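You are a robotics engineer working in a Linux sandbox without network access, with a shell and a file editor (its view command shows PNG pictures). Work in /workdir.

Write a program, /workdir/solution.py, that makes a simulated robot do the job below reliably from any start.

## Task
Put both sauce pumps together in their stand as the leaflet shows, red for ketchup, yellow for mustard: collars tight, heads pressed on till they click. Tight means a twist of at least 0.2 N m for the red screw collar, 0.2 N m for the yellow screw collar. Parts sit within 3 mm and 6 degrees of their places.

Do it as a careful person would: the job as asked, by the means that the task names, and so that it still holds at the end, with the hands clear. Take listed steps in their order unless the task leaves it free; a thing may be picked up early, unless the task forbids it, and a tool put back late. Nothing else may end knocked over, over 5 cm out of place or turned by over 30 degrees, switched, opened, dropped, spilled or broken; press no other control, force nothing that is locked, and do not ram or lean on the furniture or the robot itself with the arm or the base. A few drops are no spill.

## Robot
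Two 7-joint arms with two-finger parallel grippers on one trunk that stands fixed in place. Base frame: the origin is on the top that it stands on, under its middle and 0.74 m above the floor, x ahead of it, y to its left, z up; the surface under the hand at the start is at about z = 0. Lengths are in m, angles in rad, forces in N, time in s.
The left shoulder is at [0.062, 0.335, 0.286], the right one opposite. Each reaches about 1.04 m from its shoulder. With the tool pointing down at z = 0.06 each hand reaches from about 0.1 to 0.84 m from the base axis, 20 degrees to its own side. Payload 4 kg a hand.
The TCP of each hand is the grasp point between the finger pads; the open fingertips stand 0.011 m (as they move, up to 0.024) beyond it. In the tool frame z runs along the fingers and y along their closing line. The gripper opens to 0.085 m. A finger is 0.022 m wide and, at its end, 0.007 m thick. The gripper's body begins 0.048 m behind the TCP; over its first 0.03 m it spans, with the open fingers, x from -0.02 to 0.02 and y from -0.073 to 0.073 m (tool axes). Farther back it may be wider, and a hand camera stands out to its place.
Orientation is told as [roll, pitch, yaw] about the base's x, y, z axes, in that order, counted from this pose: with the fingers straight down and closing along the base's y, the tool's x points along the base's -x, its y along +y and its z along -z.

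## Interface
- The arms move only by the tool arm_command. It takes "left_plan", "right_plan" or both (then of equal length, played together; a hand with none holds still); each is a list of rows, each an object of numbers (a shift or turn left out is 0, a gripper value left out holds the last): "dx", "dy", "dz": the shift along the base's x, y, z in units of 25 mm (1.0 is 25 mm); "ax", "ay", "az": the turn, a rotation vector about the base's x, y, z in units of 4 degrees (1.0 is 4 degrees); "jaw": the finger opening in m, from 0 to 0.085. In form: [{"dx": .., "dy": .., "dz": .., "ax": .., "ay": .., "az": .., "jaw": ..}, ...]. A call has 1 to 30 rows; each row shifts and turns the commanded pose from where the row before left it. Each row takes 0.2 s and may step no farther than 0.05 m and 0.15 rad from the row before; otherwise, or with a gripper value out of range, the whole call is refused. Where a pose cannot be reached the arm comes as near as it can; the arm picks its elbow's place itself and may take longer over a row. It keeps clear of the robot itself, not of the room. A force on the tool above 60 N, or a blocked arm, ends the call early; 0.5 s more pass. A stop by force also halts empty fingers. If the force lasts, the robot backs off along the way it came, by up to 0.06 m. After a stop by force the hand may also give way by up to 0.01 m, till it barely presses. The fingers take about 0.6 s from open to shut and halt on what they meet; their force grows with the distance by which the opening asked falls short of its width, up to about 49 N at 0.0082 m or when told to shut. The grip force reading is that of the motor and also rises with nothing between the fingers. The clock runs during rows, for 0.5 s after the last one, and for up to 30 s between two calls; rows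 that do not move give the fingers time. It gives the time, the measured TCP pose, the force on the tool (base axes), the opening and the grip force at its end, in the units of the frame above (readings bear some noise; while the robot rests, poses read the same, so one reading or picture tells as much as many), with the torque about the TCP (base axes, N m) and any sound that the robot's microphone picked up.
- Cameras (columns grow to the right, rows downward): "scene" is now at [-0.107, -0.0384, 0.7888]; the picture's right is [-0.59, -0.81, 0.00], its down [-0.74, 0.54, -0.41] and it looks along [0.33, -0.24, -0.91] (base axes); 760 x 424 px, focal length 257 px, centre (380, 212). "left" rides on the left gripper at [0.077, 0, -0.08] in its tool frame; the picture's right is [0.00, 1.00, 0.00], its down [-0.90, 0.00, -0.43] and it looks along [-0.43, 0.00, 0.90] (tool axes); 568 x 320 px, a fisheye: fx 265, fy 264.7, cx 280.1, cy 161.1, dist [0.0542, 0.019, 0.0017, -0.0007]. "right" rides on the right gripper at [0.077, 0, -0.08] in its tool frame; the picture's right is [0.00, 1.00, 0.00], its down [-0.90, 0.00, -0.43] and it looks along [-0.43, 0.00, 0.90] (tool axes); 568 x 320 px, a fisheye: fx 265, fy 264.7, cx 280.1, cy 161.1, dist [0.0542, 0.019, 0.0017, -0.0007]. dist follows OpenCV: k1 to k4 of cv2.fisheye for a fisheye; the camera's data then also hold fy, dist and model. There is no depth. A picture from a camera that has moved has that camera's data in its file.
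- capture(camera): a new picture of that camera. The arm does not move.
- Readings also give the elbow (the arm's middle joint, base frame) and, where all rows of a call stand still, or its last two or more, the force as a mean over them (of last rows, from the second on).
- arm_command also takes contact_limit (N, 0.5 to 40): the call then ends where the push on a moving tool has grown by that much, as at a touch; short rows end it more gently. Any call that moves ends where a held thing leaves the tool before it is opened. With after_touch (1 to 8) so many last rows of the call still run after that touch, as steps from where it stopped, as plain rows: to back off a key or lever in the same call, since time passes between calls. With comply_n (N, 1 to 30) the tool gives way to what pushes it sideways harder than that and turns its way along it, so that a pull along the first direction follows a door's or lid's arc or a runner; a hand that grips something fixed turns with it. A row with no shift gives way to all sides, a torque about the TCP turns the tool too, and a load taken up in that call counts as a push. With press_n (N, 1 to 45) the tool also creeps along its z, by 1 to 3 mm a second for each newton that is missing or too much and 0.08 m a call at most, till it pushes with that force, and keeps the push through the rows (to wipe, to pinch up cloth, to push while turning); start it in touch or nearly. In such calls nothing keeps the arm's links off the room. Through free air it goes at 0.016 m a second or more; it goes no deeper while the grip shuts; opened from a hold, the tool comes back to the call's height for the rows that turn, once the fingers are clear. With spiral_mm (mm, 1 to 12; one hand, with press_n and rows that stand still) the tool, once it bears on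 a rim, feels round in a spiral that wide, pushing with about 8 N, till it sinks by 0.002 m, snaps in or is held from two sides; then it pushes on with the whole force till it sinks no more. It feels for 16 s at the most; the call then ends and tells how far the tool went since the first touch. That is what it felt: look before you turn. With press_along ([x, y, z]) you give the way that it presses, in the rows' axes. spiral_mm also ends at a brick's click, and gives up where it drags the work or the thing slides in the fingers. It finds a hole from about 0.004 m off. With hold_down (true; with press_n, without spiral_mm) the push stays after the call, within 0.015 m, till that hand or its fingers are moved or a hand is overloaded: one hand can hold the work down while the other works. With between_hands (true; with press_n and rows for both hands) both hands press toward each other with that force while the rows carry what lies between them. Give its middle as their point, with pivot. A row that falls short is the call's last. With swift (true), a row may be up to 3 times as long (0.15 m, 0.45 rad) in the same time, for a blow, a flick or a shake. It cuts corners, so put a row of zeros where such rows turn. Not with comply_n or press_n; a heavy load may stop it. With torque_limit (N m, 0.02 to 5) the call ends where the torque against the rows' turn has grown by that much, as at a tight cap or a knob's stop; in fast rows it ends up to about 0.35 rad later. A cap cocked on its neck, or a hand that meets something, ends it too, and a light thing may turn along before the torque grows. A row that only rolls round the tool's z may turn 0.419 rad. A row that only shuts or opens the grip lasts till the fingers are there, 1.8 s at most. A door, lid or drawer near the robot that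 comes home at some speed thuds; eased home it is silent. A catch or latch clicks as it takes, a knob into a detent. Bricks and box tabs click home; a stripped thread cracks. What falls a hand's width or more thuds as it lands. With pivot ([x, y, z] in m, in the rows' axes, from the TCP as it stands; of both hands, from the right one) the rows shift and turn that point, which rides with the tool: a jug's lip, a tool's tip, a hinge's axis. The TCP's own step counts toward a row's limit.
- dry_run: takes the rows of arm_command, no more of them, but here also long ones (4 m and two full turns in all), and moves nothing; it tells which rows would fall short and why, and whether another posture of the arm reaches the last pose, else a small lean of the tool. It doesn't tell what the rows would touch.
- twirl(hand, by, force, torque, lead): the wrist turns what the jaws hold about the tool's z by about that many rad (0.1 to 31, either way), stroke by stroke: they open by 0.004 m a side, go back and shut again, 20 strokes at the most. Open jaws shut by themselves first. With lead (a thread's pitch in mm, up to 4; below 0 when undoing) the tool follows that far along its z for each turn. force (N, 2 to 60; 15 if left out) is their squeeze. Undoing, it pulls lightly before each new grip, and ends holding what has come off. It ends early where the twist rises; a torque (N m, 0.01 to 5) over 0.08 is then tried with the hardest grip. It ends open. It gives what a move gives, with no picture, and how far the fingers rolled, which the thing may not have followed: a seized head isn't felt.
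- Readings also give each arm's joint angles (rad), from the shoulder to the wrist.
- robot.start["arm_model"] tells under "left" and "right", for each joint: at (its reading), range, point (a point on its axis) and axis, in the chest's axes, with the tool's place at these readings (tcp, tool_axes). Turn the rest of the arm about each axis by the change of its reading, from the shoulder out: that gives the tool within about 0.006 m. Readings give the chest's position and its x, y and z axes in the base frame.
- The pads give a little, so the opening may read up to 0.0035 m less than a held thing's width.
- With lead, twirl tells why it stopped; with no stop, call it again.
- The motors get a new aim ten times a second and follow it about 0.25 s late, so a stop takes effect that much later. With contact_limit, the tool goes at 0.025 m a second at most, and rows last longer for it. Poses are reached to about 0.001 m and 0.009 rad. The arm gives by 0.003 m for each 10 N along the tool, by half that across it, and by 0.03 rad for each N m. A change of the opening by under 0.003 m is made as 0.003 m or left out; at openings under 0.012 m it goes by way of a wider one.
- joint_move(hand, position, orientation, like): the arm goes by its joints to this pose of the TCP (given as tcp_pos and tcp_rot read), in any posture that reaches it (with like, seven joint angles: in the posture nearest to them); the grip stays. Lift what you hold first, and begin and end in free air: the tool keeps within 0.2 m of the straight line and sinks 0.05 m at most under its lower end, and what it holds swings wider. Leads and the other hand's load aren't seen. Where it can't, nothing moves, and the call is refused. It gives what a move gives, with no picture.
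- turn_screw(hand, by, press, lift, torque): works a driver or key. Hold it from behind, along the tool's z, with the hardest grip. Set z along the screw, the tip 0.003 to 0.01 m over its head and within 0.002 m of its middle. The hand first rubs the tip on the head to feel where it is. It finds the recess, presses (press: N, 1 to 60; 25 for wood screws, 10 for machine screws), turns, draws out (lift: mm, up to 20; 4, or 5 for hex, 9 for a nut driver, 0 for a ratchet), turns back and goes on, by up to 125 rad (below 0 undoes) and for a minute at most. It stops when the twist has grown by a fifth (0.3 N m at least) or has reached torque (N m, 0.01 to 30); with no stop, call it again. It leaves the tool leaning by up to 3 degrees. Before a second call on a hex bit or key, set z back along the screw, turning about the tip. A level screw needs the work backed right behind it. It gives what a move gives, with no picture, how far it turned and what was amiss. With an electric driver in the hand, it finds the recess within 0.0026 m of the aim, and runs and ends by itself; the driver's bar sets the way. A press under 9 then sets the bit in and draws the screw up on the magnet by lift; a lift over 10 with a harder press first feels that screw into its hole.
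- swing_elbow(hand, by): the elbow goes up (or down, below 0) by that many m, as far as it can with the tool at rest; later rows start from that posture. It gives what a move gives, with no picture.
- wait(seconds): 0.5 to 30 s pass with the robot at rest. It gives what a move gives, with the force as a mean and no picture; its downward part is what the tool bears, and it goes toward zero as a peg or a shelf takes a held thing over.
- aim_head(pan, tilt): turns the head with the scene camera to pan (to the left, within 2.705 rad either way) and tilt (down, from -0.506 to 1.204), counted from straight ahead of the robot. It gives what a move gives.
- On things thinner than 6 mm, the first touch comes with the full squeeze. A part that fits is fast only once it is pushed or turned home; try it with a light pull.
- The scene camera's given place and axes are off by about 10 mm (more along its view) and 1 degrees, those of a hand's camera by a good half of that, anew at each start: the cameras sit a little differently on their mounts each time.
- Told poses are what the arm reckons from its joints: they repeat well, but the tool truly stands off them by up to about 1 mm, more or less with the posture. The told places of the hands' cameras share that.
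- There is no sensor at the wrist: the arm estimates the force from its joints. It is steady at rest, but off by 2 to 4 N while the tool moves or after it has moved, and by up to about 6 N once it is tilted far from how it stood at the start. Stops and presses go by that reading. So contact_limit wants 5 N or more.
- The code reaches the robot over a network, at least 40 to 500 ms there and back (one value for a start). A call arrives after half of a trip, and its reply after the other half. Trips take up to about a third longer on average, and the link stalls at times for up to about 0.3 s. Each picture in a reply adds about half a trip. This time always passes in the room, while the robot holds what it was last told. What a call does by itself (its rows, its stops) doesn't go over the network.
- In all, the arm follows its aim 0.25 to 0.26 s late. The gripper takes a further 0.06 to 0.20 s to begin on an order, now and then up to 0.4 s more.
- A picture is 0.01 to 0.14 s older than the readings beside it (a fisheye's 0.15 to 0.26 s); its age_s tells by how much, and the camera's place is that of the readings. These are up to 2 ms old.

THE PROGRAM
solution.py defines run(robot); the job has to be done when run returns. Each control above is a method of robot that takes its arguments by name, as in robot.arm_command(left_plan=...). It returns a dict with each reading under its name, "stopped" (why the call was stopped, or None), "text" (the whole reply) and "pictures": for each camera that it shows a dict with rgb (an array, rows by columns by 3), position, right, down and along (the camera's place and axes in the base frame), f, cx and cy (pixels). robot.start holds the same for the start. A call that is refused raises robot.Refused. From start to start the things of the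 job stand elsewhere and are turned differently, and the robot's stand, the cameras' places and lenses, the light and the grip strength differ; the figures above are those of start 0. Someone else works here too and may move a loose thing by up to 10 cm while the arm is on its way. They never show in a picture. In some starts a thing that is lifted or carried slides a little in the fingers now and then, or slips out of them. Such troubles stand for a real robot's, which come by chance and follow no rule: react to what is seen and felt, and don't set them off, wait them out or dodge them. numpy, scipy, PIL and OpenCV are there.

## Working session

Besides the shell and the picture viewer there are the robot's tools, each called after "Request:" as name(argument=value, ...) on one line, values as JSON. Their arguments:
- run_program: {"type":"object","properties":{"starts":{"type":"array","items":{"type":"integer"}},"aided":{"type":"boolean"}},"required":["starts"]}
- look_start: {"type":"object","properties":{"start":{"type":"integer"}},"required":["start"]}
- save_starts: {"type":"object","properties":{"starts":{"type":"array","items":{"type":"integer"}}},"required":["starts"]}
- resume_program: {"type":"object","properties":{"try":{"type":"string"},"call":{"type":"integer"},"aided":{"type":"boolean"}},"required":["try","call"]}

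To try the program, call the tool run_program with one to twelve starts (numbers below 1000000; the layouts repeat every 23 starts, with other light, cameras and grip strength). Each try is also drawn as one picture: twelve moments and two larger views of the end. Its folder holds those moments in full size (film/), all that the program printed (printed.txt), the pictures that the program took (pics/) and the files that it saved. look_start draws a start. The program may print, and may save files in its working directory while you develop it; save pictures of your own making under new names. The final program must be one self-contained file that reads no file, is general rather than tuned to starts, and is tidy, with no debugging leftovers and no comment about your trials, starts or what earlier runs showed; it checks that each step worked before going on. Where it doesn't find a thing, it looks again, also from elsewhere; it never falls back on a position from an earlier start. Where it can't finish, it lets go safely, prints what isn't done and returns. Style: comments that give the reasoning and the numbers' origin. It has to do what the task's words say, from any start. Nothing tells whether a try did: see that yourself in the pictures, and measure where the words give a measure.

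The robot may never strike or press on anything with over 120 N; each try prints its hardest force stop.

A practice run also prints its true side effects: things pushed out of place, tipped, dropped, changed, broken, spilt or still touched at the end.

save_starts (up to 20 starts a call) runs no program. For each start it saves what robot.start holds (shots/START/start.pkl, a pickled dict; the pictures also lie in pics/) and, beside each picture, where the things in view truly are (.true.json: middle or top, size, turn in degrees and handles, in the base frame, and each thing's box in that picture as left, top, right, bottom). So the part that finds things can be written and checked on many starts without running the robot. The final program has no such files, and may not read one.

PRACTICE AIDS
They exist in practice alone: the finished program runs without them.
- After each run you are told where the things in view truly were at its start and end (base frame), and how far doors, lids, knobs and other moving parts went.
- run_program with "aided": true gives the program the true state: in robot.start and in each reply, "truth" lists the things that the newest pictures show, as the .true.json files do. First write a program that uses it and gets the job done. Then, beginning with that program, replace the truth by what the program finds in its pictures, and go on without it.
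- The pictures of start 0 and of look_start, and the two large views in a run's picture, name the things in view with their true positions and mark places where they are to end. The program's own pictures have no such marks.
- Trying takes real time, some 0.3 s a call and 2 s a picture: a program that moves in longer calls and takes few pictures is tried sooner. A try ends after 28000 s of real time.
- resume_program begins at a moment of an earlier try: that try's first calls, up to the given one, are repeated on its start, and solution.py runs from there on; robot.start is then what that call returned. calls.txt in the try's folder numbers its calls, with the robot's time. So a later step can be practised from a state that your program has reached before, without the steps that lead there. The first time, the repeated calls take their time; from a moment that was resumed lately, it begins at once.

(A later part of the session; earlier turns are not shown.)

```bash
cd /workdir && cat src/50_fit.py src/55_find.py
```

```text
# ---------------------------------------------------------------- fitting shapes to the edges in pictures

CHROMA = {"red": np.array([1.0, -1.0, 0.0]), "yellow": np.array([0.3, 0.7, -1.0]), "blue": np.array([-3.0, 1.0, 2.0])}


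def has_colour(rgb, colour):
    """Ratios of the channels, which hold in light and in shade."""
    r, g, b = np.moveaxis(np.asarray(rgb, np.float32) + 4, -1, 0)
    if colour == "red":
        return (r > 1.35 * g) & (g < 1.35 * b) & (r > g + 14)
    if colour == "yellow":
        return (g > 1.27 * b) & (r > 0.95 * g) & (r < 1.5 * g) & (g > b + 14)
    if colour == "blue":
        return (b > 1.08 * r) & (g > 1.05 * r) & (b < 1.15 * g)  # the board is a pale blue
    return ~(has_colour(rgb, "red") | has_colour(rgb, "yellow"))


def visible_edges(thing, view, others):
    """A thing's edge points that the view shows: points, pixels, outward picture normals, and two flags.

    `lit`: an end face lies inside the edge. `inner`: the thing itself lies outside it, too.
    """
    eye, size = view.pose.p, view.pixel_size(thing.middle)
    step = MM * round(min(max(2.5 * size, thing.kind.radius / 25), 0.012) / MM + 0.5)
    found = [solid.edges(thing.pose.local(eye), step) for solid in thing.kind.solids]
    points, tangents, normals, lit = map(np.concatenate, zip(*found))
    points, tangents, normals = thing.pose(points), tangents @ thing.pose.R.T, normals @ thing.pose.R.T
    pixels = view.project(points)
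    keep = np.flatnonzero(view.shows(pixels))
    if len(keep):
        sight = unit(thing.middle - eye)
        for other in [thing, *others]:
            offset = other.middle - eye
            if np.linalg.norm(np.cross(offset, sight)) < other.kind.radius + 1.5 * thing.kind.radius:
                keep = keep[other.crossed(points[keep], eye) < 0.0004]
    points, pixels = points[keep], pixels[keep]
    across = unit(view.project(points + 1e-4 * tangents[keep]) - pixels)[:, ::-1] * [-1, 1]
    across *= np.sign(((view.project(points + 1e-3 * normals[keep]) - pixels) * across).sum(1) + 1e-9)[:, None]
    inner = thing.crossed(eye + 2 * view.rays(pixels + 1.5 * across), eye) > 0
    return points, pixels, across, lit[keep], inner


def find_edges(view, colour, pixels, across, lit, inner, reach):
    """Search up to `reach` pixels along each normal. Returns the offset of the edge and its clarity, 0 to 1."""
    offsets = np.arange(-reach - 2.5, reach + 2.6, 0.5)
    along = across[:, ::-1] * [-1, 1]
    line = pixels[:, None] + offsets[:, None] * across[:, None]
    image = view.glitter if colour == "wire" else view.smooth
    left, right = sample(image, line + along[:, None]), sample(image, line - along[:, None])
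    profile = (left + right) / 2
    fall = profile[:, 2:-4] - profile[:, 4:-2]  # inside less outside, a pixel apart
    strength = np.linalg.norm(fall, axis=2) / np.sqrt(3)
    allowed = has_colour(profile[:, :-6], colour)
    if colour in CHROMA:
        # A coloured outline is where the colour ends; shadows beside it have none.
        strength = np.where(inner[:, None], strength, (fall @ CHROMA[colour]).clip(0) + 0.25 * strength)
        allowed &= has_colour(profile[:, 6:], colour) | ~inner[:, None]
    else:
        # The light comes from above, so the top of a thin wall is brighter than what lies beside it.
        allowed &= (fall.sum(2) > 0) | ~(lit | (colour == "wire"))[:, None]
    before, middle, after = strength[:, :-2], strength[:, 1:-1], strength[:, 2:]
    offsets = offsets[4:-4]
    merit = np.sqrt(middle) * np.exp(-(1.3 * offsets / reach) ** 2)
    merit *= (middle > before) & (middle >= after) & allowed[:, 1:-1]
    best = np.arange(len(pixels)), merit.argmax(1)
    before, middle, after = before[best], middle[best], after[best]
    sideways = np.linalg.norm((left - right)[:, 4:-4][best], axis=1) / np.sqrt(12)
    clarity = ((middle - 2.5) / 5).clip(0, 1) * (1.5 - 2 * sideways / (middle + 1e-6)).clip(0, 1) * (merit[best] > 0)
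    return offsets[best[1]] + (0.25 * (before - after) / (before - 2 * middle + after - 1e-6)).clip(-0.3, 0.3), clarity


def match(thing, view, others, reach):
    """Edge points, how their picture offsets change as they shift, the offsets found, and their clarity."""
    found = [(np.zeros((0, 3)), np.zeros((0, 3)), np.zeros(0), np.zeros(0))]
    for piece in filter(view.faces, [thing, *thing.marks]):
        points, pixels, across, lit, inner = visible_edges(piece, view, others if piece is thing else [thing, *others])
        if len(points):
            moves = view.project(points[:, None] + 1e-5 * np.eye(3)) - pixels[:, None]
            found.append((points, (moves * across[:, None]).sum(2) / 1e-5,
                          *find_edges(view, piece.colour, pixels, across, lit, inner, reach)))
    return map(np.concatenate, zip(*found))


def support(thing, views, others=()):
    """The share of a thing's visible edges that the pictures bear out, and the number of those edge points."""
    found = total = 0.0
    for view in views:
        _, _, offsets, clarity = match(thing, view, others, 2)
        slack = 0.8 + 0.0007 / view.pixel_size(thing.middle)  # the models are good to about 0.7 mm
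        found, total = found + (clarity * np.exp(-(offsets / slack) ** 4)).sum(), total + len(offsets)
    return found / (total + 1), total


def spread(xy=0.0, z=0.0, tilt=0.0, yaw=0.0):
    """How far a pose may be off, in mm and degrees, as shifts and turns."""
    return np.array([xy * MM, xy * MM, z * MM, tilt * DEG, tilt * DEG, yaw * DEG]) + 1e-7


VIEW_SPREAD = spread(0.3, 0.3, 0.06, 0.06)  # a told pose is off by up to 1 mm, by posture


def fit(groups, views, others=(), reaches=(4, 2.5, 1.5, 1.5), mounts=None):
    """Gauss-Newton on edge offsets. Moves each group of things, given as (things, spread[, axes]), as one body.

    With `mounts` (camera: spread) the cameras' mounts are fitted as well.
    """
    mounts = mounts or {}
    spreads = np.concatenate([group[1] for group in groups] + [VIEW_SPREAD] * len(views) + list(mounts.values()))
    blocks = np.arange(len(spreads)).reshape(-1, 6)
    moved = np.zeros(len(spreads))
    everything = [thing for group in groups for thing in group[0]] + list(others)
    for reach in reaches:
        normal, right = np.diag(spreads ** -2.0), -moved * spreads ** -2.0
        frames = [Pose(group[0][0].middle, group[2] if len(group) > 2 else None) for group in groups]
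        for (g, group), (v, view) in itertools.product(enumerate(groups), enumerate(views)):
            for thing in group[0]:
                rest = [other for other in everything if other is not thing]
                points, gradient, offsets, clarity = match(thing, view, rest, reach)
                if not len(points):
                    continue
                by_thing, by_camera = (np.hstack([gradient @ f.R, np.cross(points - f.p, gradient) @ f.R])
                                       for f in (frames[g], view.pose))
                columns, parts = [g, len(groups) + v], [by_thing, -by_camera]
                if view.camera in mounts:
                    columns.append(len(groups) + len(views) + list(mounts).index(view.camera))
                    parts.append(-by_camera)
                jacobian, index = np.hstack(parts), blocks[columns].ravel()
                jitter = moved[blocks[len(groups) + v]]
                weight = clarity / (1 + ((offsets + by_camera @ jitter) / (0.3 * reach)) ** 2)
                weight *= (thing.colour != "wire") * 1.5 + 0.5  # an edge is good to 0.7 px, a coil's to twice that
                normal[np.ix_(index, index)] += jacobian.T @ (weight[:, None] * jacobian)
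                right[index] += jacobian.T @ (weight * (offsets + by_camera @ jitter))
        step = spreads * np.linalg.solve(normal * np.outer(spreads, spreads), right * spreads)
        moved += step
        for group, frame, block in zip(groups, frames, step[blocks]):
            for thing in group[0]:
                thing.pose = thing.pose.turned(frame.R @ block[3:], frame.p).shifted(frame.R @ block[:3])
        for camera, block in zip(mounts, step[blocks[len(groups) + len(views):]]):
            camera.mount = camera.mount @ Pose(block[:3], turn(block[3:]))
            for view in views:
                view.pose = view.told @ view.camera.mount


# ---------------------------------------------------------------- finding things

GRID = 0.0025  # about one and a half pixels of a survey picture
TILE = 4  # the lens is worked out once for so many cells each way


def unexplained(view, known):
    """1 where a picture shows neither the robot nor the edges and colours of things already known."""
    mask = cv2.erode(view.free, np.ones((5, 5)), borderValue=0)
    for thing in filter(view.faces, known):
        for piece in [thing, *thing.marks]:
            for pixel in visible_edges(piece, view, ())[1].round().astype(int).tolist():
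                cv2.circle(mask, pixel, 3, 0, -1)
            if piece.colour in SAUCES or piece.kind in (LEAFLET, MAST.kind):
                for solid in piece.kind.solids:
                    points = piece.pose(solid.skin(0.02))
                    pixels = view.project(points[view.pose.local(points)[:, 2] > 0]).astype(np.int32)
                    if len(pixels):
                        cv2.fillConvexPoly(mask, cv2.convexHull(pixels), 0)
    return mask


def balance(camera, views):
    """Find the colour cast. The steel counter is grey; the floor and the paper are warmer, the boards few."""
    points = np.mgrid[0.1:0.7:0.01, -0.4:0.4:0.01, 0:1].reshape(3, -1).T
    pixels = [(view, view.project(points)) for view in views if view.camera is camera]
    rgb = np.vstack([sample(view.smooth, at[view.shows(at)]) for view, at in pixels])
    logs = np.log(rgb[(rgb.min(1) > 60) & (rgb.max(1) < 245) & has_colour(rgb, None)])
    logs -= logs.mean(1, keepdims=True)
    cool = np.argsort(logs[:, 2] - logs[:, 0])[int(0.55 * len(logs)):int(0.8 * len(logs))]
    camera.gains = camera.gains * np.exp(-np.median(logs[cool], axis=0))


class Chart:
    """What several views say about level planes over a patch of the counter.

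    A rim shows at the same place in all views only on the plane at its own height, so clutter at other
    heights (the floor, the leaflet's drawings) fades in the mean.
    """

    def __init__(self, views, low, high, known=(), blur=0.002):
        self.views, self.low, self.blur = views, np.array(low[:2]), blur
        self.shape = tuple(TILE * np.ceil((high[:2] - self.low) / GRID / TILE).astype(int)[::-1])
        self.masks, self.layers = [unexplained(view, known) for view in views], {}

    def _sight(self, view, mask, level):
        """The part of the grid that a view sees steeply enough, its pixels, and how far each counts."""
        height = view.pose.p[2] - level * MM
        corners = (view.pose.p[:2] - self.low + 1.6 * abs(height) * np.array([[-1], [1]])) / GRID / TILE
        (x0, y0), (x1, y1) = corners.clip([[0], [1]], np.array(self.shape[::-1]) // TILE - [[1], [0]]).astype(int)
        x1, y1 = max(x1, x0 + 1), max(y1, y0 + 1)
        cells = TILE * np.dstack(np.meshgrid(np.arange(x0, x1), np.arange(y0, y1))) + (TILE - 1) / 2
        points = np.insert(self.low + GRID * cells, 2, level * MM, axis=2)
        steep = height / np.linalg.norm(points - view.pose.p, axis=2)
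        coarse = np.dstack([view.project(points), (5 * (steep - 0.55)).clip(0, 1)]).astype(np.float32)
        fine = cv2.resize(coarse, None, fx=TILE, fy=TILE)
        pixels = np.ascontiguousarray(fine[..., :2])
        weight = fine[..., 2] * cv2.remap(mask, pixels, None, cv2.INTER_LINEAR)
        return np.s_[TILE * y0:TILE * y1, TILE * x0:TILE * x1], pixels, weight

    def layer(self, what, level):
        """The share of views with a colour at each place. "edges" gives their direction, as cos and sin of twice it."""
        if (what, level) not in self.layers:
            total, seen = np.zeros((2, *self.shape), np.float32), np.full(self.shape, 0.3, np.float32)
            for view, mask in zip(self.views, self.masks):
                part, pixels, weight = self._sight(view, mask, level)
                if what == "edges":
                    grey = cv2.remap(view.grey, pixels, None, cv2.INTER_LINEAR)
                    gx, gy = (cv2.Sobel(grey, -1, *order, scale=1 / 8) for order in ((1, 0), (0, 1)))
                    gain = weight / (gx * gx + gy * gy + 6 ** 2)  # a step of 12 grey levels counts half
                    values = gain * (gx * gx - gy * gy), gain * 2 * gx * gy
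                else:
                    values = [weight * cv2.remap(view.coloured(what), pixels, None, cv2.INTER_LINEAR)]
                for plane, value in zip(total, values):
                    plane[part] += value
                seen[part] += weight
            self.layers[what, level] = [cv2.GaussianBlur(plane / seen, (0, 0), self.blur / GRID)
                                        for plane in total[:1 + (what == "edges")]]
        return self.layers[what, level]

    def score(self, probes, yaw):
        """How well a shape, given by points on its rims, fits at each place in this yaw."""
        total, R = np.zeros(self.shape, np.float32), turn(yaw * EZ)
        for colour, point, normal in probes:
            (x, y, z), (nx, ny, _) = R @ point, R @ normal
            level = 4 * round(z / 0.004)
            if colour is None:
                terms = zip(self.layer("edges", level), (0, 0), (nx * nx - ny * ny, 2 * nx * ny))
            else:  # the colour is to be there inside the rim, and gone outside it
                side = 0.001 + 1.2 * self.blur
                terms = zip([self.layer(colour, level)[0]] * 2, (-side, side), (1, -1))
            for layer, side, weight in terms:
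                i, j = round((y + side * ny) / GRID), round((x + side * nx) / GRID)
                into, out_of = (np.s_[max(-s * i, 0):self.shape[0] - max(s * i, 0),
                                      max(-s * j, 0):self.shape[1] - max(s * j, 0)] for s in (1, -1))
                cv2.scaleAdd(layer[out_of], weight / len(probes), total[into], total[into])
        return total

    def guesses(self, thing, rest, count):
        """The best places for a thing in one of its rest poses."""
        kind, probes = thing.kind, rim_probes(thing.at(rest))
        repeats = kind.symmetry if rest.tilt == 0 else 1
        yaws = np.arange(0, 2 * np.pi / repeats, 2.5 * self.blur / min(kind.radius, 0.08)) if repeats else [0.0]
        best, best_yaw = np.zeros((2, *self.shape), np.float32)
        for yaw in yaws:
            score = self.score(probes, yaw)
            best_yaw[score > best], best = yaw, np.maximum(best, score)
        peaks = (best == ndimage.maximum_filter(best, int(kind.radius / GRID))) & (best > 0.35 * best.max())
        cells = np.argwhere(peaks)[np.argsort(-best[peaks])[:count]]
        return [(best[i, j], thing.at(Pose.flat(*self.low + GRID * np.array([j, i]), 0, best_yaw[i, j]) @ rest))
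                for i, j in cells]


def rim_probes(thing, most=60):
    """Level edges as seen from straight above: (colour, point, outward normal)."""
    probes, eye = [], thing.middle + 10 * EZ + [0.01, 0.003, 0]
    for piece in thing.marks if thing.kind is LEAFLET else [thing]:
        found = [solid.edges(piece.pose.local(eye), 0.004) for solid in piece.kind.solids]
        points, tangents, normals, _ = map(np.concatenate, zip(*found))
        points, tangents, normals = piece.pose(points), tangents @ piece.pose.R.T, normals @ piece.pose.R.T
        normals = unit(normals * [1, 1, 0])
        keep = (np.abs(tangents[:, 2]) < 0.9) & (piece.crossed(points + 1e-4 * normals, eye) < 0.0004)
        if piece.colour in CHROMA:  # only the outline shows in a mask of the colour
            beside = points + 0.003 * normals
            keep &= (piece.crossed(beside, beside - 0.03 * EZ) == 0) & (piece.crossed(beside, eye) == 0)
        probes += [(piece.colour, point, normal) for point, normal in zip(points[keep], normals[keep])]
    return [probes[i] for i in np.unique(np.linspace(0, len(probes) - 1, most).round().astype(int))]


def ground(points, known):
    """The height of the plate or board under each point, or of the counter."""
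    height = np.zeros(len(points))
    for thing in known:
        if thing.kind in (STAND, *BOARDS):
            plate = thing.kind.solids[0]
            height[plate.distance(thing.pose.local(points) * [1, 1, 0]) <= 0] = plate.z1
    return height


def overlap(thing, known):
    """How deep a thing would stick in the others; below 0, the gap to the nearest."""
    near = [other for other in known
            if np.linalg.norm(other.middle - thing.middle) < other.kind.radius + thing.kind.radius]
    return -min([min(a.distance(b.skin).min(), a.distance(b.pose(b.kind.core)).min() - 0.005)
                 for other in near for a, b in ((thing, other), (other, thing))], default=0.05)


def has_room(thing, known):
    """Whether a thing can be there at all. A collar's open skirt may hang over a plate's corner."""
    plates = [other for other in known if other.kind in (STAND, *BOARDS)]
    return overlap(thing, plates) < 0.008 and overlap(thing, [other for other in known if other not in plates]) < 0.004


def settled(thing, known):
    """The thing in its nearest rest pose, on what lies under it."""
    def lean(rest):
        if thing.kind.symmetry == 0:
            return abs(thing.pose.tilt - rest.tilt)
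        return np.arccos(np.clip(np.abs(rest.R[2, :2]) @ np.abs(thing.pose.R[2, :2]) + rest.R[2, 2] * thing.pose.R[2, 2], -1, 1))

    rest, up = min(thing.kind.rests, key=lean), thing.pose.R[2]
    sideways = unit(up * [1, 1, 0]) if thing.kind.symmetry == 0 else np.sign(up) * np.abs(unit(rest.R[2] * [1, 1, 0]))
    up = np.sin(rest.tilt) * sideways + np.cos(rest.tilt) * EZ
    pose = thing.pose.turned(turn_vector(turn_onto(thing.pose.R @ up, EZ)), thing.middle)
    skin = pose(thing.kind.skin)
    return thing.at(pose.shifted(-(skin[:, 2] - ground(skin, known)).min() * EZ))


def measure(thing, views, known, reaches=(5, 4, 3, 2, 1.5)):
    """Fit a loose thing. It is taken to rest flat, unless the pictures clearly show it leaning on something.

    Returns the thing as fitted, the share of its edges that are borne out, and their number.
    """
    views = [view for view in views if view.faces(thing)]
    free = thing.at(thing.pose)
    fit([([free], spread(5, 2, 8, 8))], views, known, reaches)
    flat = settled(free, known)
    fit([([flat], spread(5, 0.1, 0.1, 8))], views, known, reaches[-3:])
    options = [(flat, *support(flat, views, known))]
    if free.pose.apart(flat.pose)[1] > 3 * DEG and overlap(free, known) > -0.004:
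        options.append((free, *support(free, views, known)))
    return max(options, key=lambda option: option[1] + 0.02 * (option[0] is flat))


def variants(guess, known):
    """A chart tells neither the ends of a long thing apart, nor whether a tall one leans on a bay's rim."""
    guess = settled(guess, known)
    yield guess
    if guess.kind in (STAND, *BOARDS) or guess.pose.tilt > 1 and guess.kind is not SPRING:
        yield guess.at(guess.pose.turned(np.pi * EZ, guess.middle))
    elif guess.kind in (BARREL, PLUNGER) and overlap(guess, [thing for thing in known if thing.kind is STAND]) > -0.01:
        for heading in np.arange(6) * 60 * DEG:
            yield guess.at(guess.pose.turned(turn(heading * EZ) @ EX * 18 * DEG, guess.pose(guess.kind.height * EZ)))


def identify(chart, wanted, known, count=1, reaches=(5, 4, 3, 2, 1.5)):
    """Things like the wanted one that aren't known yet, the best first, as (support, thing)."""
    options = []
    for rest in wanted.kind.rests:
        for score, guess in chart.guesses(wanted, rest, count + 2):
            for thing in variants(guess, known):
                if overlap(thing, known) < 0.009:
                    thing, share, n = measure(thing, chart.views, known, reaches)
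                    thing.dbg = (score, n)
                    options.append((share * n / (n + 10), thing))
    found = []
    for share, thing in sorted(options, key=lambda option: -option[0]):
        if has_room(thing, [*known, *(other for _, other in found)]):
            found.append((share, thing))
    return found
```

```bash
cd /workdir && cat src/60_hand.py dev/lib.py dev/rec.py dev/survey0.py dev/par.sh tmp/det.py; ls tmp
```

```text
# ---------------------------------------------------------------- moving

TRAVEL_ROOM = 0.02  # kept round the arm and its load on free moves
BLIND_HEIGHT = 0.28  # the leaflet's easel, the tallest thing on the counter, is 0.265 m high


class Trouble(Exception):
    """Something didn't go as planned; the caller looks again and tries anew."""


class Cell:
    """The robot and what it knows of its surroundings."""

    def __init__(self, robot):
        self.robot, self.readings, self.heard = robot, robot.start, ""
        self.things = []
        self.floor = BLIND_HEIGHT  # nothing goes lower till the counter has been surveyed
        self.hands = [Hand(self, name) for name in HANDS]

    def call(self, name, **arguments):
        try:
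            reply = getattr(self.robot, name)(**arguments)
        except self.robot.Refused as refusal:
            raise Trouble(f"{name} was refused: {refusal}") from None
        if "left_tcp_pos" in reply:
            self.readings = reply
        self.heard += str(reply.get("heard", ""))
        return reply

    def photograph(self, camera):
        self.call("wait", seconds=0.6)  # the arm settles, and a fisheye's picture is up to 0.26 s old
        bulk = []
        for hand in self.hands:
            bulk += [carried(gripper(hand.gap), hand.pose.p[None], hand.pose.R[None])[0],
                     hand.arm.link_balls(hand.joints)[0, :None if hand.camera is not camera else -4],
                     [[*hand.arm.shoulder[:2], z, 0.048] for z in np.arange(0.04, 0.3, 0.03)]]
        return View(self.call("capture", camera=camera.name)["pictures"][camera.name], camera, np.vstack(bulk))


class Hand:
    """One arm with its gripper and camera."""

    def __init__(self, cell, name):
        self.cell, self.name, self.arm = cell, name, Arm(cell.readings, name)
        self.camera = Camera(name)
        self.aim = self.pose  # rows count from the commanded pose, which is not told
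        self.load, self.hold = None, None  # the thing in the fingers, and its pose in the tool frame
        self.rest = None  # the parking posture while the arm is parked
        self.base = Thing(Kind("base", [cylinder(96, 0, 340)]), Pose(self.arm.shoulder * [1, 1, 0]))

    # ---- readings

    def read(self, key):
        return np.array(self.cell.readings[f"{self.name}_{key}"])

    @property
    def pose(self):
        return Pose(self.read("tcp_pos"), Rotation.from_euler("xyz", self.read("tcp_rot")).as_matrix() @ TOOL_DOWN)

    @property
    def joints(self):
        return self.read("joint angles")

    @property
    def gap(self):
        return float(self.read("finger_gap").clip(0, OPEN))

    @property
    def other(self):
        return self.cell.hands[self.cell.hands[0] is self]

    def look(self):
        return self.cell.photograph(self.camera)

    # ---- room

    def bulk(self, q):
        """The arm in this posture as an obstacle for the other one."""
        p, _, joints, _ = self.arm.forward(q)
        knots = np.vstack([joints[0, [1, 3, 5]], p]) / MM
        return Thing(Kind("arm", [rod(width, a - 30 * unit(b - a), b + 30 * unit(b - a))
                                  for width, a, b in zip((140, 130, 220), knots, knots[1:])]))

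    def obstacles(self, skip=(), other_posture=None):
        other = self.other
        return [MAST, other.base, other.bulk(other.joints if other_posture is None else other_posture),
                *(thing for thing in self.cell.things if thing not in skip and thing is not self.load)]

    def tool_balls(self, gap=None, kind=None, hold=None):
        """The gripper and a load as spheres in the tool frame; by default as they are now."""
        if gap is None:
            gap, kind, hold = self.gap, self.load and self.load.kind, self.hold
        if kind is None:
            return gripper(gap)
        return np.vstack([gripper(gap), np.c_[hold(kind.skin), np.full(len(kind.skin), MM)]])

    def room(self, q, balls, obstacles):
        """For each posture the room round the links and round these spheres, which ride with the tool."""
        p, R, joints, _ = self.arm.forward(q)
        links, tool = self.arm.link_balls(q)[:, 3:], carried(balls, p, R)
        room = clearance(np.hstack([links[:, 9:], tool]), [self.base, *obstacles], self.cell.floor)
        room = np.minimum(room, clearance(links[:, :9], obstacles))
        shoulder, upper_arm = joints[:, 1:2], joints[:, 3:4] - joints[:, 1:2]
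        offset = tool[..., :3] - shoulder
        share = ((offset * upper_arm).sum(-1) / (upper_arm ** 2).sum(-1)).clip(0, 1)
        to_upper_arm = np.linalg.norm(offset - share[..., None] * upper_arm, axis=-1) - tool[..., 3] - 0.07
        return np.minimum(room, to_upper_arm.min(1))

    # ---- free moves, by the joints

    def route(self, goal):
        """Postures that lead to the goal along clear straight lines in joint space: direct, or by way of higher ones."""
        start, balls, obstacles = self.joints, self.tool_balls(), self.obstacles()
        ends = np.array([start, goal])
        ends_p, ends_room = self.arm.forward(ends)[0], self.room(ends, balls, obstacles)

        def clear(a, b):
            path = np.linspace(a, b, int(np.abs(b - a).max() / 0.03) + 2)
            # An end that is tight itself asks for less, but the room has to grow away from it.
            away = np.linalg.norm(self.arm.forward(path)[0][:, None] - ends_p, axis=2)
            needed = np.minimum((ends_room - 0.003 + 0.1 * away).min(1), TRAVEL_ROOM)
            return (self.room(path, balls, obstacles) >= needed).all()

        def shifted(q, by):
            pose = self.arm.pose(q)
            return self.arm.solve(pose.p[None] + by, pose.R[None], q[None], 6)[0][0]

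        def detours():
            yield []
            for up in (0.05, 0.1, 0.18, 0.28):
                a, b = shifted(start, up * EZ), shifted(goal, up * EZ)
                yield from ([a], [b], [shifted((start + goal) / 2, up * EZ)], [a, b])
            rng = np.random.default_rng(0)
            for _ in range(150):
                a, b = (shifted(q, rng.uniform((-0.08, -0.08, 0), (0.08, 0.08, 0.3))) for q in ends)
                yield [a, ((a + b) / 2 + rng.normal(0, 0.5, 7)).clip(self.arm.low, self.arm.high), b]

        for vias in detours():
            knots = [start, *vias, goal]
            if all(clear(a, b) for a, b in zip(knots, knots[1:])):
                return [q for a, b in zip(knots, knots[1:]) for q in self._legs(a, b)]
        raise Trouble(f"no clear way for the {self.name} arm")

    def _legs(self, a, b):
        """Split a line till joint_move has no reason to leave it: it wants 0.2 m of bow and 0.05 m of sag at most."""
        p = self.arm.forward(np.linspace(a, b, 11))[0]
        bow = np.linalg.norm(p - np.linspace(p[0], p[-1], 11), axis=1).max()
        if bow < 0.14 and p[:, 2].min() > p[[0, -1], 2].min() - 0.03:
            return [b]
        return self._legs(a, (a + b) / 2) + self._legs((a + b) / 2, b)

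    def travel(self, goal, pose=None):
        """Go to a posture; `pose` is the exact pose that it stands for."""
        legs = self.route(goal)
        self.rest = None
        for q in legs:
            aim = pose if pose is not None and q is legs[-1] else self.arm.pose(q)
            reply = self.cell.call("joint_move", hand=self.name, position=aim.p.tolist(), like=q.tolist(),
                                   orientation=Rotation.from_matrix(aim.R @ TOOL_DOWN).as_euler("xyz").tolist())
            self.aim = self.pose if reply["stopped"] else aim
            if reply["stopped"]:
                raise Trouble(f"the {self.name} arm was stopped: {reply['stopped']}")

    def best_of(self, poses, extra_costs=None):
        """Of these poses the one that is cheapest to reach with room round it, as (posture, pose)."""
        extra_costs = np.zeros(len(poses)) if extra_costs is None else extra_costs
        spanned = [i for i, pose in enumerate(poses) if self.arm.spans(pose)]
        options = [(cost + extra_costs[i], i, q)
                   for i, found in zip(spanned, self.arm.postures([poses[i] for i in spanned], self.joints, 6))
                   for cost, q in found]
        balls, obstacles = self.tool_balls(), self.obstacles()
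        for _, i, q in sorted(options, key=lambda option: option[0]):
            if self.room(q[None], balls, obstacles)[0] >= TRAVEL_ROOM:
                return q, poses[i]
        raise Trouble(f"the {self.name} arm reaches none of the poses")

    def parking(self):
        """A posture high up and turned out to the arm's own side, out of the other arm's way."""
        if self.rest is not None:
            return self.rest
        heading = np.sign(self.arm.shoulder[1]) * 55 * DEG
        spot = self.arm.shoulder + turn(heading * EZ) @ [0.42, 0, 0.16]
        poses = [Pose(spot, turn(heading * EZ) @ turn(-lean * EY) @ turn(yaw * EZ) @ TOOL_DOWN)
                 for lean in (0, 30 * DEG) for yaw in np.arange(8) * 45 * DEG]
        return min((option for found in self.arm.postures(poses, self.joints, 6) for option in found),
                   key=lambda option: option[0])[1]

    def park(self):
        if self.rest is None:
            posture = self.parking()
            self.travel(posture)
            self.rest = posture

    # ---- straight moves and the fingers

    def rows(self, rows, **guard):
        return self.cell.call("arm_command", **{f"{self.name}_plan": rows}, **guard)

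    def glide(self, pose, speed=0.1, **guard):
        """A straight move. Returns whether it got to its end without a stop."""
        start = self.aim
        far, angle = start.apart(pose)
        n = min(int(max(far / (0.2 * speed), angle / 0.1)) + 1, 30)  # a row lasts 0.2 s
        step = np.r_[(pose.p - start.p) / 0.025, turn_vector(pose.R @ start.R.T) / (4 * DEG)] / n
        reply = self.rows([dict(zip(("dx", "dy", "dz", "ax", "ay", "az"), step.tolist()))] * n, **guard)
        self.aim = pose
        if reply["stopped"]:  # the command then lies on the line, as far along as the tool got
            self.aim = start.towards(pose, (self.pose.p - start.p) @ (pose.p - start.p) / max(far, MM) ** 2)
        return not reply["stopped"]

    def jaw(self, gap):
        self.rows([{"jaw": float(min(gap, OPEN))}])


def camera_pose(target, direction, distance, roll=0.0):
    """The tool pose whose camera looks at the target along `direction`. At roll 0 it rides on the far side."""
    level = unit(direction * [1, 1, 0])
    down = turn(roll * direction) @ unit(np.cross(direction, np.cross(-level - EZ, direction)))
    return Pose(target - distance * direction, np.transpose([np.cross(down, direction), down, direction])) \
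        @ CAMERA.inverse()


def slant(heading, off_vertical):
    """A direction that points down, leaning toward a heading."""
    return turn(heading * EZ) @ [np.sin(off_vertical), 0, -np.cos(off_vertical)]
import sys,pickle,glob,time,json,os; sys.path.insert(0,'/workdir/dev')
from mont import mont
for _f in sorted(glob.glob('/workdir/src/*.py')): exec(compile(open(_f).read(),_f,'exec'))
np.set_printoptions(precision=3,suppress=True,linewidth=170)
def six(x): return Pose(np.array(x[:3])*MM,turn(np.array(x[3:6])*DEG))
def start_of(n): return pickle.load(open(f'/workdir/shots/{n%23}/start.pkl','rb'))
def tool_of(last,h): return Pose(last[h+'_tcp_pos'],Rotation.from_euler('xyz',last[h+'_tcp_rot']).as_matrix()@TOOL_DOWN)
_arms={}
def bulk_of(last,cam):
    out=[]
    for h in HANDS:
        if h not in _arms: _arms[h]=Arm(start_of(0),h)
        P=tool_of(last,h); A=_arms[h]
        out+=[carried(gripper(min(max(last[h+'_finger_gap'],0),.085)),P.p[None],P.R[None])[0],A.link_balls(np.array(last[h+'_joint angles']))[0,:None if h!=cam else -4],[[*A.shoulder[:2],z,.048] for z in np.arange(.04,.3,.03)]]
    return np.vstack(out)
def cams_of(mounts=None):
    C={n:Camera(n) for n in ('left','right','scene')}
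    for n,m in (mounts or {}).items(): C[n].mount=m
    return C
def load(f,C=None):
    d=pickle.load(open(f,'rb')); cam=d['camera']
    if C is None:
        C=cams_of({cam:Pose(*d['mount'])} if d['mount'] else None); C[cam].gains=d.get('gains',C[cam].gains)
    v=View(d['pic'],C[cam],bulk_of(d['last'],cam))
    v.name=f; v.data=d; return v
def views_of(run,mounts=None,cams=HANDS,bal=True,n=None):
    C=cams_of(mounts)
    vs=[v for v in (load(f,C) for f in sorted(glob.glob(f'/workdir/runs/{run}/v???.pkl'))[:n]) if v.camera.name in cams]
    if bal:
        for c in cams: balance(C[c],vs[:16])
        for v in vs: v.develop()
    return vs
def shown(v): return (v.rgb[:,:,::-1]*(.6+.4*v.free[...,None])).astype(np.uint8)
M3={'right':six([-0.95,-0.38,-7.33,.93,.08,.73]),'left':six([6.07,.88,-1.09,-.19,-.01,-.14])}
C3=cams_of(M3)
def load_old(f,cam='right'):
    d=pickle.load(open(f,'rb')); v=View(d['pic'],C3[cam],bulk_of(d['last'],cam)); v.name=f; v.data=d; return v
def crop(v,things,others=(),z=4,pad=10,reach=2,draw=True):
    things=[t for t in things if v.faces(t)]
    if not things: return np.zeros((10,10,3),np.uint8)
    uv=np.vstack([v.project(t.pose(t.kind.skin)) for t in things])
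    lo,hi=np.maximum(uv.min(0)-pad,0).astype(int),np.minimum(uv.max(0)+pad,v.size).astype(int)
    if (hi-lo).min()<3: return np.zeros((10,10,3),np.uint8)
    if z>20: z=z/(hi-lo).max()
    im=cv2.resize(shown(v)[lo[1]:hi[1],lo[0]:hi[0]],None,fx=z,fy=z,interpolation=cv2.INTER_CUBIC)
    for t in things if draw else ():
        P,px,ac,lit,inner=visible_edges(t,v,[o for o in [*things,*others] if o is not t])
        if not len(P): continue
        o,c=find_edges(v,t.colour,px,ac,lit,inner,reach)
        for a,b,w in zip(px,px+o[:,None]*ac,c):
            A=tuple(((a-lo+.5)*z-.5).round().astype(int).tolist()); B=tuple(((b-lo+.5)*z-.5).round().astype(int).tolist())
            if w>.3: cv2.line(im,A,B,(0,200,0),1)
            cv2.circle(im,A,1,(255,60,0) if w>.3 else (255,0,255),-1)
    return im
BOARD=BOARDS[0]
NAMES={'sauce jar':'JAR','jar lid':'LID','pump barrel':'BARREL','valve ball':'BALL','pump spring':'SPRING','plunger':'PLUNGER','screw collar':'COLLAR','pump head':'HEAD','drying board':'BOARD','leaflet':'LEAFLET'}
def from_truth(t):
    n=t['name']; col=n.split()[0] if n.split()[0] in SAUCES else None
    k=globals().get(NAMES.get(n[len(col)+1:] if col else n,'_none'))
    if k is None: return None
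    col=col or {'SPRING':'wire','BOARD':'blue'}.get(k.name.upper())
    R=turn(EZ*t['yaw']*DEG)
    c=np.array([0,-.0305 if k is HEAD else 0,t['size'][2]/2])
    th=Thing(k,Pose(np.array(t['centre'])-R@c,R),col); th.true_tilt=t['tilt']; th.true_centre=np.array(t['centre']); return th
def truth_things(tr): return [x for x in map(from_truth,tr) if x]
RUNS={int(r.split('start')[1])%23:r.split('/')[-1] for r in sorted(glob.glob('/workdir/runs/01[345]_start*'))}
def all_truth(vs):
    T=[]
    for v in vs:
        for t in truth_things(v.data['truth'] or []):
            if not any(o.kind is t.kind and np.linalg.norm(o.pose.p-t.pose.p)<.01 for o in T): T.append(t)
    for t in T:
        if t.kind is BOARD:
            b=[t.pose.local(o.middle) for o in T if o.kind is BALL and np.linalg.norm(o.middle-t.middle)<.07]
            if b and b[0][0]<0 or not b and support(Thing(BOARDS[1],t.pose,'blue'),vs)[0]>support(t,vs)[0]: t.kind=BOARDS[1]
    return T
def to_six(P): return np.r_[P.p/MM,turn_vector(P.R)/DEG]
def mount_of(vs,cam):
    v=[v for v in vs if v.camera.name==cam][0]; return v.told.inverse()@v.pose
def cal_views(L):
    m=pickle.load(open('/workdir/tmp/mounts.pkl','rb'))[L]; return views_of(RUNS[L],{c:six(x) for c,x in m.items()})
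def cams(vs): return list({v.camera.name:v.camera for v in vs}.values())
def truth_all(L,vs):
    ST=pickle.load(open('/workdir/tmp/stands.pkl','rb')); T=all_truth(vs)+[Thing(STAND,Pose(*ST[L]).shifted(-ST[L][0][2]*EZ))]; T[-1].true_tilt=0; return T
def best_views(vs,t,n,b=8): return sorted([v for v in vs if v.faces(t) and v.shows(v.project(t.middle[None]),b)[0]],key=lambda v:np.linalg.norm(v.pose.p-t.middle))[:n]


# dev only: record every picture with the readings
import pickle as _pk
_photo = Cell.photograph
def _rec(self, camera):
    cap = self.robot.capture
    box_ = {}
    class _R:
        def __getattr__(s, k): return getattr(robot0, k)
        def capture(s, **k):
            box_['r'] = cap(**k); return box_['r']
    robot0, self.robot = self.robot, _R()
    try: v = _photo(self, camera)
    finally: self.robot = robot0
    self.count = getattr(self, 'count', -1) + 1
    pic = dict(box_['r']['pictures'][camera.name]); pic['rgb'] = np.array(pic['rgb'], np.uint8)
    v.name = f'v{self.count:03d}'
    _pk.dump(dict(pic=pic, camera=camera.name, last={k: x for k, x in self.readings.items() if k not in ('pictures', 'text')}, truth=box_['r'].get('truth'),
                  mount=(camera.mount.p, camera.mount.R), gains=camera.gains,
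                  things=[(t.kind.name, t.colour, t.pose.p, t.pose.R) for t in self.things],
                  holds={h.name: (h.load.kind.name, h.load.colour, h.hold.p, h.hold.R) for h in self.hands if h.load}), open(v.name + '.pkl', 'wb'))
    return v
Cell.photograph = _rec
def run(robot):
    cell=Cell(robot)
    for hand in cell.hands:
        if hand.pose.p[2]<.33: hand.glide(hand.aim.shifted((.33-hand.pose.p[2])*EZ))
    for hand in cell.hands:
        hand.other.park()
        side=-np.sign(hand.arm.shoulder[1])
        for hd,r,lean in ((-24,.72,15),(3,.8,20),(27,.82,20),(50,.68,15),(70,.42,12),(40,.36,3),(5,.36,3),(-35,.36,3)):
            h=side*hd*DEG; t=hand.arm.shoulder*[1,1,0]+turn(h*EZ)@[r,0,0]
            try:
                hand.travel(*hand.best_of([camera_pose(t,slant(h,lean*DEG),.43/np.cos(lean*DEG),roll*DEG) for roll in (0,-20,20)],[0,5,5])); hand.look()
            except Trouble as e: print('TROUBLE',hd,e)
    cell.hands[1].park()
    for pan in (-.5,.5):
        cell.call('aim_head',pan=pan,tilt=1.0); cell.photograph('scene')
    print(cell.readings['t'])
#!/bin/bash
# usage: par.sh script  -> runs layouts split over two processes
export OMP_NUM_THREADS=1 OPENBLAS_NUM_THREADS=1
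A=${2:-"range(23)"}
timeout 570 python3 $1 "list($A)[0::2]" > tmp/o1 2>&1 & timeout 570 python3 $1 "list($A)[1::2]" > tmp/o2 2>&1; wait; cat tmp/o1 tmp/o2 | sort -n -s -k1,1
exec(open('dev/lib.py').read())
ST=pickle.load(open('tmp/stands.pkl','rb'))
for L in eval(sys.argv[1]):
    vs=cal_views(L); T=truth_all(L,vs)
    t0=time.time(); known=[MAST]; out=''
    for batch in ([(LEAFLET,None,1)],[(STAND,None,1),(BOARD,'blue',2),(JAR,None,2),(LID,'red',1),(LID,'yellow',1)],[(HEAD,c,1) for c in SAUCES]+[(BARREL,None,2)],[(k,c,1) for k in (COLLAR,PLUNGER) for c in SAUCES],[(SPRING,'wire',2)]):
        ch=Chart(vs,(-.1,-.8),(1.2,.8),known)
        for k,c,n in batch:
            f=identify(ch,Thing(k,None,c),known,n); known+=[t for _,t in f[:n]]
            tr=[t for t in T if t.kind is k and t.colour==c]
            out+=f' {k.name[:3]}'
            for i,(s,x) in enumerate(f[:n+1]):
                d,t=min([(np.linalg.norm((x.middle-(t.middle if t.true_tilt==0 else t.true_centre))),t) for t in tr]+[(9,None)],key=lambda a:a[0])
                ok=t is None or d>.3 and i<n and k in(BOARD,) or d<.009 and abs(x.pose.tilt/DEG-t.true_tilt)<7 and (k.symmetry==0 or abs((x.pose.yaw-t.pose.yaw+np.pi/k.symmetry)%(2*np.pi/k.symmetry)-np.pi/k.symmetry)<.1)
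                out+=f'{"/" if i==n else " "}{s*100:.0f}'+('' if ok==(i<n) else f'!({d*1000:.0f},{x.pose.tilt/DEG:.0f}v{t and t.true_tilt})')
            if len(f)<n: out+=' MISS'
    print(L,out,f'{time.time()-t0:.0f}s',flush=True)
a.png
b.png
d1.py
d2.py
det.py
list.py
list.txt
m.py
m0.png
m1.png
m2.png
m3.png
mounts.pkl
o.py
o1
o2
stands.pkl
t.py
x3.pkl
```

View /workdir/start0/pics/000_scene.png

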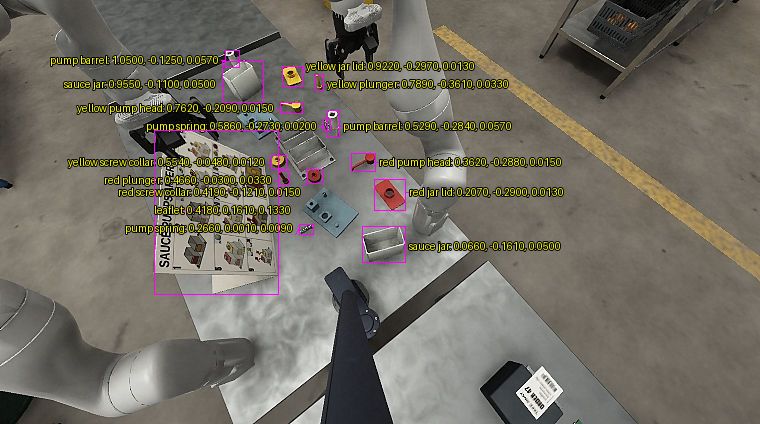

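```bash
cd /workdir && head -c 9000 tmp/list.txt; ls runs
```

```text
== start 0 16 [0.4507, 0.0923, 0.3121] [0.4608, -0.3567, 0.2977] [-0.627, 1.154] [0.0001, -0.0, 0.2858]
   leaflet              [0.418, 0.161, 0.133] [0.42, 0.193, 0.265] -20.0 0 
   pump barrel          [0.529, -0.284, 0.057] [0.034, 0.034, 0.113] -83.0 0 
   pump barrel          [1.05, -0.125, 0.057] [0.034, 0.034, 0.113] 43.0 0 
   pump spring          [0.266, 0.001, 0.009] [0.018, 0.018, 0.04] -5.0 90 
   pump spring          [0.586, -0.273, 0.02] [0.018, 0.018, 0.04] -169.0 0 
   red jar lid          [0.207, -0.29, 0.013] [0.058, 0.11, 0.025] 89.0 0 
   red plunger          [0.466, -0.03, 0.033] [0.019, 0.019, 0.066] -17.0 0 
   red pump head        [0.362, -0.288, 0.015] [0.036, 0.097, 0.03] 175.0 0 
   red screw collar     [0.419, -0.121, 0.015] [0.045, 0.045, 0.024] 98.0 9 
   sauce jar            [0.066, -0.161, 0.05] [0.058, 0.11, 0.1] -20.0 0 
   sauce jar            [0.955, -0.11, 0.05] [0.058, 0.11, 0.1] -165.0 0 
   valve ball           [0.33, -0.11, 0.027] [0.012, 0.012, 0.012] 15.0 0 
   yellow jar lid       [0.922, -0.297, 0.013] [0.058, 0.11, 0.025] 79.0 0 
   yellow plunger       [0.789, -0.361, 0.033] [0.019, 0.019, 0.066] -121.0 0 
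   yellow pump head     [0.762, -0.209, 0.015] [0.036, 0.097, 0.03] 124.0 0 
   yellow screw collar  [0.554, -0.048, 0.012] [0.045, 0.045, 0.024] 71.0 0 
== start 1 16 [0.4475, 0.1061, 0.2738] [0.3738, -0.2676, 0.3353] [0.101, 0.99] [-0.0, -0.0, 0.2858]
   pump barrel          [0.39, -0.186, 0.057] [0.034, 0.034, 0.113] 110.0 0 
   pump barrel          [0.511, -0.063, 0.063] [0.034, 0.034, 0.113] 126.0 0 
   pump spring          [0.302, 0.231, 0.02] [0.018, 0.018, 0.04] 49.0 0 
   pump spring          [0.728, -0.026, 0.02] [0.018, 0.018, 0.04] 81.0 0 
   red jar lid          [0.724, -0.135, 0.013] [0.058, 0.11, 0.025] -154.0 0 
   red plunger          [0.362, -0.105, 0.008] [0.019, 0.019, 0.066] -48.0 94 
   red pump head        [0.645, 0.002, 0.015] [0.036, 0.097, 0.03] 154.0 0 
   red screw collar     [0.819, -0.372, 0.012] [0.045, 0.045, 0.024] 20.0 0 
   sauce jar            [0.121, 0.138, 0.05] [0.058, 0.11, 0.1] -168.0 0 
   sauce jar            [0.839, -0.235, 0.05] [0.058, 0.11, 0.1] 135.0 0 
   valve ball           [0.355, 0.038, 0.027] [0.012, 0.012, 0.012] 150.0 0 
   valve ball           [0.617, -0.248, 0.027] [0.012, 0.012, 0.012] 122.0 0 
   yellow jar lid       [0.201, 0.298, 0.013] [0.058, 0.11, 0.025] 126.0 0 
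   yellow plunger       [0.591, 0.074, 0.033] [0.019, 0.019, 0.066] 135.0 0 
   yellow pump head     [0.535, 0.128, 0.015] [0.036, 0.097, 0.03] -67.0 0 
   yellow screw collar  [0.418, 0.188, 0.012] [0.045, 0.045, 0.024] 109.0 0 
== start 2 16 [0.448, 0.1037, 0.3125] [0.4665, -0.279, 0.3597] [0.016, 1.025] [0.0, 0.0, 0.2857]
   drying board         [0.315, 0.05, 0.02] [0.16, 0.11, 0.04] 138.0 0 
   pump barrel          [0.172, 0.274, 0.057] [0.034, 0.034, 0.113] 176.0 0 
   pump barrel          [0.677, -0.29, 0.067] [0.034, 0.034, 0.113] -163.0 0 
   pump spring          [0.162, 0.04, 0.02] [0.018, 0.018, 0.04] -8.0 0 
   pump spring          [0.79, -0.069, 0.02] [0.018, 0.018, 0.04] 166.0 0 
   red jar lid          [0.675, -0.035, 0.013] [0.058, 0.11, 0.025] 133.0 0 
   red plunger          [0.912, -0.273, 0.033] [0.019, 0.019, 0.066] -106.0 0 
   red pump head        [0.381, -0.184, 0.015] [0.036, 0.097, 0.03] 53.0 0 
   red screw collar     [0.75, -0.143, 0.012] [0.045, 0.045, 0.024] -11.0 0 
   sauce jar            [0.112, 0.165, 0.05] [0.058, 0.11, 0.1] 46.0 0 
   sauce jar            [0.756, -0.398, 0.05] [0.058, 0.11, 0.1] -91.0 0 
   valve ball           [0.373, 0.04, 0.027] [0.012, 0.012, 0.012] 138.0 0 
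   yellow jar lid       [0.32, 0.289, 0.013] [0.058, 0.11, 0.025] -60.0 0 
   yellow plunger       [0.508, 0.119, 0.033] [0.019, 0.019, 0.066] -95.0 0 
   yellow pump head     [0.461, 0.188, 0.015] [0.036, 0.097, 0.03] 30.0 0 
   yellow screw collar  [0.576, 0.032, 0.012] [0.045, 0.045, 0.024] -176.0 0 
== start 3 16 [0.3927, 0.2403, 0.3656] [0.4383, -0.1387, 0.3342] [0.093, 0.998] [-0.0001, 0.0, 0.2857]
   pump barrel          [0.389, -0.365, 0.057] [0.034, 0.034, 0.113] 174.0 0 
   pump barrel          [0.443, 0.088, 0.063] [0.034, 0.034, 0.113] -40.0 0 
   pump spring          [0.573, 0.191, 0.02] [0.018, 0.018, 0.04] 35.0 0 
   pump spring          [0.649, -0.152, 0.02] [0.018, 0.018, 0.04] -33.0 0 
   red jar lid          [0.598, -0.379, 0.013] [0.058, 0.11, 0.025] 163.0 0 
   red plunger          [0.356, 0.096, 0.033] [0.019, 0.019, 0.066] 62.0 0 
   red pump head        [0.522, -0.144, 0.015] [0.036, 0.097, 0.03] -57.0 0 
   red screw collar     [0.585, -0.007, 0.012] [0.045, 0.045, 0.024] -53.0 0 
   sauce jar            [0.294, -0.386, 0.05] [0.058, 0.11, 0.1] -172.0 0 
   sauce jar            [0.474, 0.531, 0.05] [0.058, 0.11, 0.1] -6.0 0 
   valve ball           [0.369, 0.247, 0.027] [0.012, 0.012, 0.012] 67.0 0 
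   valve ball           [0.422, -0.134, 0.027] [0.012, 0.012, 0.012] 81.0 0 
   yellow jar lid       [0.547, 0.391, 0.013] [0.058, 0.11, 0.025] 53.0 0 
   yellow plunger       [0.338, 0.143, 0.033] [0.019, 0.019, 0.066] 103.0 0 
   yellow pump head     [0.61, 0.088, 0.015] [0.036, 0.097, 0.03] 56.0 0 
   yellow screw collar  [0.386, 0.502, 0.012] [0.045, 0.045, 0.024] 43.0 0 
== start 4 16 [0.4416, 0.1293, 0.3007] [0.3709, -0.2713, 0.3367] [-0.086, 1.051] [0.0002, 0.0, 0.2858]
   pump barrel          [0.169, 0.002, 0.057] [0.034, 0.034, 0.113] -94.0 0 
   pump barrel          [0.734, -0.024, 0.057] [0.034, 0.034, 0.113] -115.0 0 
   pump spring          [0.335, -0.103, 0.02] [0.018, 0.018, 0.04] 54.0 0 
   pump spring          [0.662, -0.251, 0.03] [0.018, 0.018, 0.04] 86.0 0 
   red jar lid          [0.831, -0.227, 0.013] [0.058, 0.11, 0.025] 54.0 0 
   red plunger          [0.599, 0.064, 0.033] [0.019, 0.019, 0.066] 83.0 0 
   red pump head        [0.704, -0.106, 0.015] [0.036, 0.097, 0.03] 16.0 0 
   red screw collar     [0.718, -0.41, 0.012] [0.045, 0.045, 0.024] 122.0 0 
   sauce jar            [0.071, 0.127, 0.05] [0.058, 0.11, 0.1] -67.0 0 
   sauce jar            [0.888, -0.403, 0.05] [0.058, 0.11, 0.1] -25.0 0 
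   valve ball           [0.329, 0.074, 0.027] [0.012, 0.012, 0.012] 137.0 0 
   valve ball           [0.568, -0.214, 0.027] [0.012, 0.012, 0.012] 145.0 0 
   yellow jar lid       [0.3, 0.327, 0.013] [0.058, 0.11, 0.025] 152.0 0 
   yellow plunger       [0.385, 0.17, 0.033] [0.019, 0.019, 0.066] 16.0 0 
   yellow pump head     [0.473, 0.152, 0.015] [0.036, 0.097, 0.03] -76.0 0 
   yellow screw collar  [0.383, 0.253, 0.012] [0.045, 0.045, 0.024] 36.0 0 
== start 5 16 [0.5075, 0.1942, 0.2731] [0.4902, -0.2349, 0.2681] [0.056, 1.019] [-0.0001, 0.0001, 0.2858]
   pump barrel          [0.222, 0.028, 0.057] [0.034, 0.034, 0.113] 142.0 0 
   pump barrel          [0.6, 0.035, 0.057] [0.034, 0.034, 0.113] -113.0 0 
   pump spring          [0.528, 0.169, 0.02] [0.018, 0.018, 0.04] 84.0 0 
   pump spring          [0.721, -0.031, 0.02] [0.018, 0.018, 0.04] 169.0 0 
   red jar lid          [0.867, -0.197, 0.013] [0.058, 0.11, 0.025] -53.0 0 
   red plunger          [0.666, -0.156, 0.033] [0.019, 0.019, 0.066] -63.0 0 
   red pump head        [0.672, -0.283, 0.015] [0.036, 0.097, 0.03] 13.0 0 
   red screw collar     [0.609, -0.122, 0.019] [0.045, 0.045, 0.024] -11.0 20 
   sauce jar            [0.158, 0.14, 0.05] [0.058, 0.11, 0.1] 103.0 0 
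   sauce jar            [0.814, -0.325, 0.05] [0.058, 0.11, 0.1] -166.0 0 
   valve ball           [0.376, 0.061, 0.027] [0.012, 0.012, 0.012] 129.0 0 
   valve ball           [0.552, -0.3, 0.027] [0.012, 0.012, 0.012] 126.0 0 
   yellow jar lid       [0.246, 0.359, 0.013] [0.058, 0.11, 0.025] 171.0 0 
   yellow plunger       [0.405, -0.016, 0.039] [0.019, 0.019, 0.066] -107.0 0 
   yellow pump head     [0.406, 0.201, 0.015] [0.036, 0.097, 0.03] -16.0 0 
   yellow screw collar  [0.275, 0.228, 0.012] [0.045, 0.045, 0.024] 177.0 0 
== start 6 16 [0.4424, 0.1247, 0.303] [0.4858, -0.2437, 0.2636] [-0.056, 1.056] [-0.0, 0.0003, 0.2859]
   pump barrel          [0.311, 0.056, 0.067] [0.034, 0.034, 0.113] 108.0 0 
   pump barrel          [0.556, 0.084, 0.057] [0.034, 0.034, 0.113] 80.0 0 
   pump spring          [0.224, 0.119, 0.02] [0.018, 0.018, 0.04] -158.0 0 
   pump spring          [0.69, -0.155, 0.02] [0.018, 0.018, 0.04] 10.0 0 
   red jar lid          [0.854, -0.2, 0.013] [0.058, 0.11, 0.025] -117.0 0 
   red plunger          [0.795, -0.285, 0.033] [0.019, 0.019, 0.066] -48.0 0 
   red pump head        [0.395, -0.167, 0.015] [0.036, 0.097, 0.03] -5.0 0 
   red screw collar     [0.658, -0.043, 0.012] [0.045, 0.045, 0.024] 144.0 0 
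   sauce jar            [0.111, 0.138, 0.05] [0.058, 0.11, 0.1] 127.0 0 
   sauce jar            [0.751, -0.443, 0.05] [0.058, 0.11, 0.1] 23.0 0 
   valve ball           [0.357, 0.013, 0.027] [0.012, 0.012, 0.012] 137.0 0 
   valve ball           [0.609, -0.243, 0.027] [0.012, 0.012, 0.012] 138.0 0 
   yellow jar lid       [0.423, 0.11, 0.013] [0.058, 0.11, 0.025] -003_start3
004_start0
005_start3
006_start3
007_start3
008_start3
009_start3
010_start3
011_start3
012_start3
013_start0
013_start1
013_start13
014_start25
014_start26
014_start27
014_start28
014_start29
014_start30
014_start31
014_start32
014_start33
014_start34
015_start35
015_start37
015_start38
015_start39
015_start40
015_start41
015_start42
015_start43
015_start44
015_start45
```

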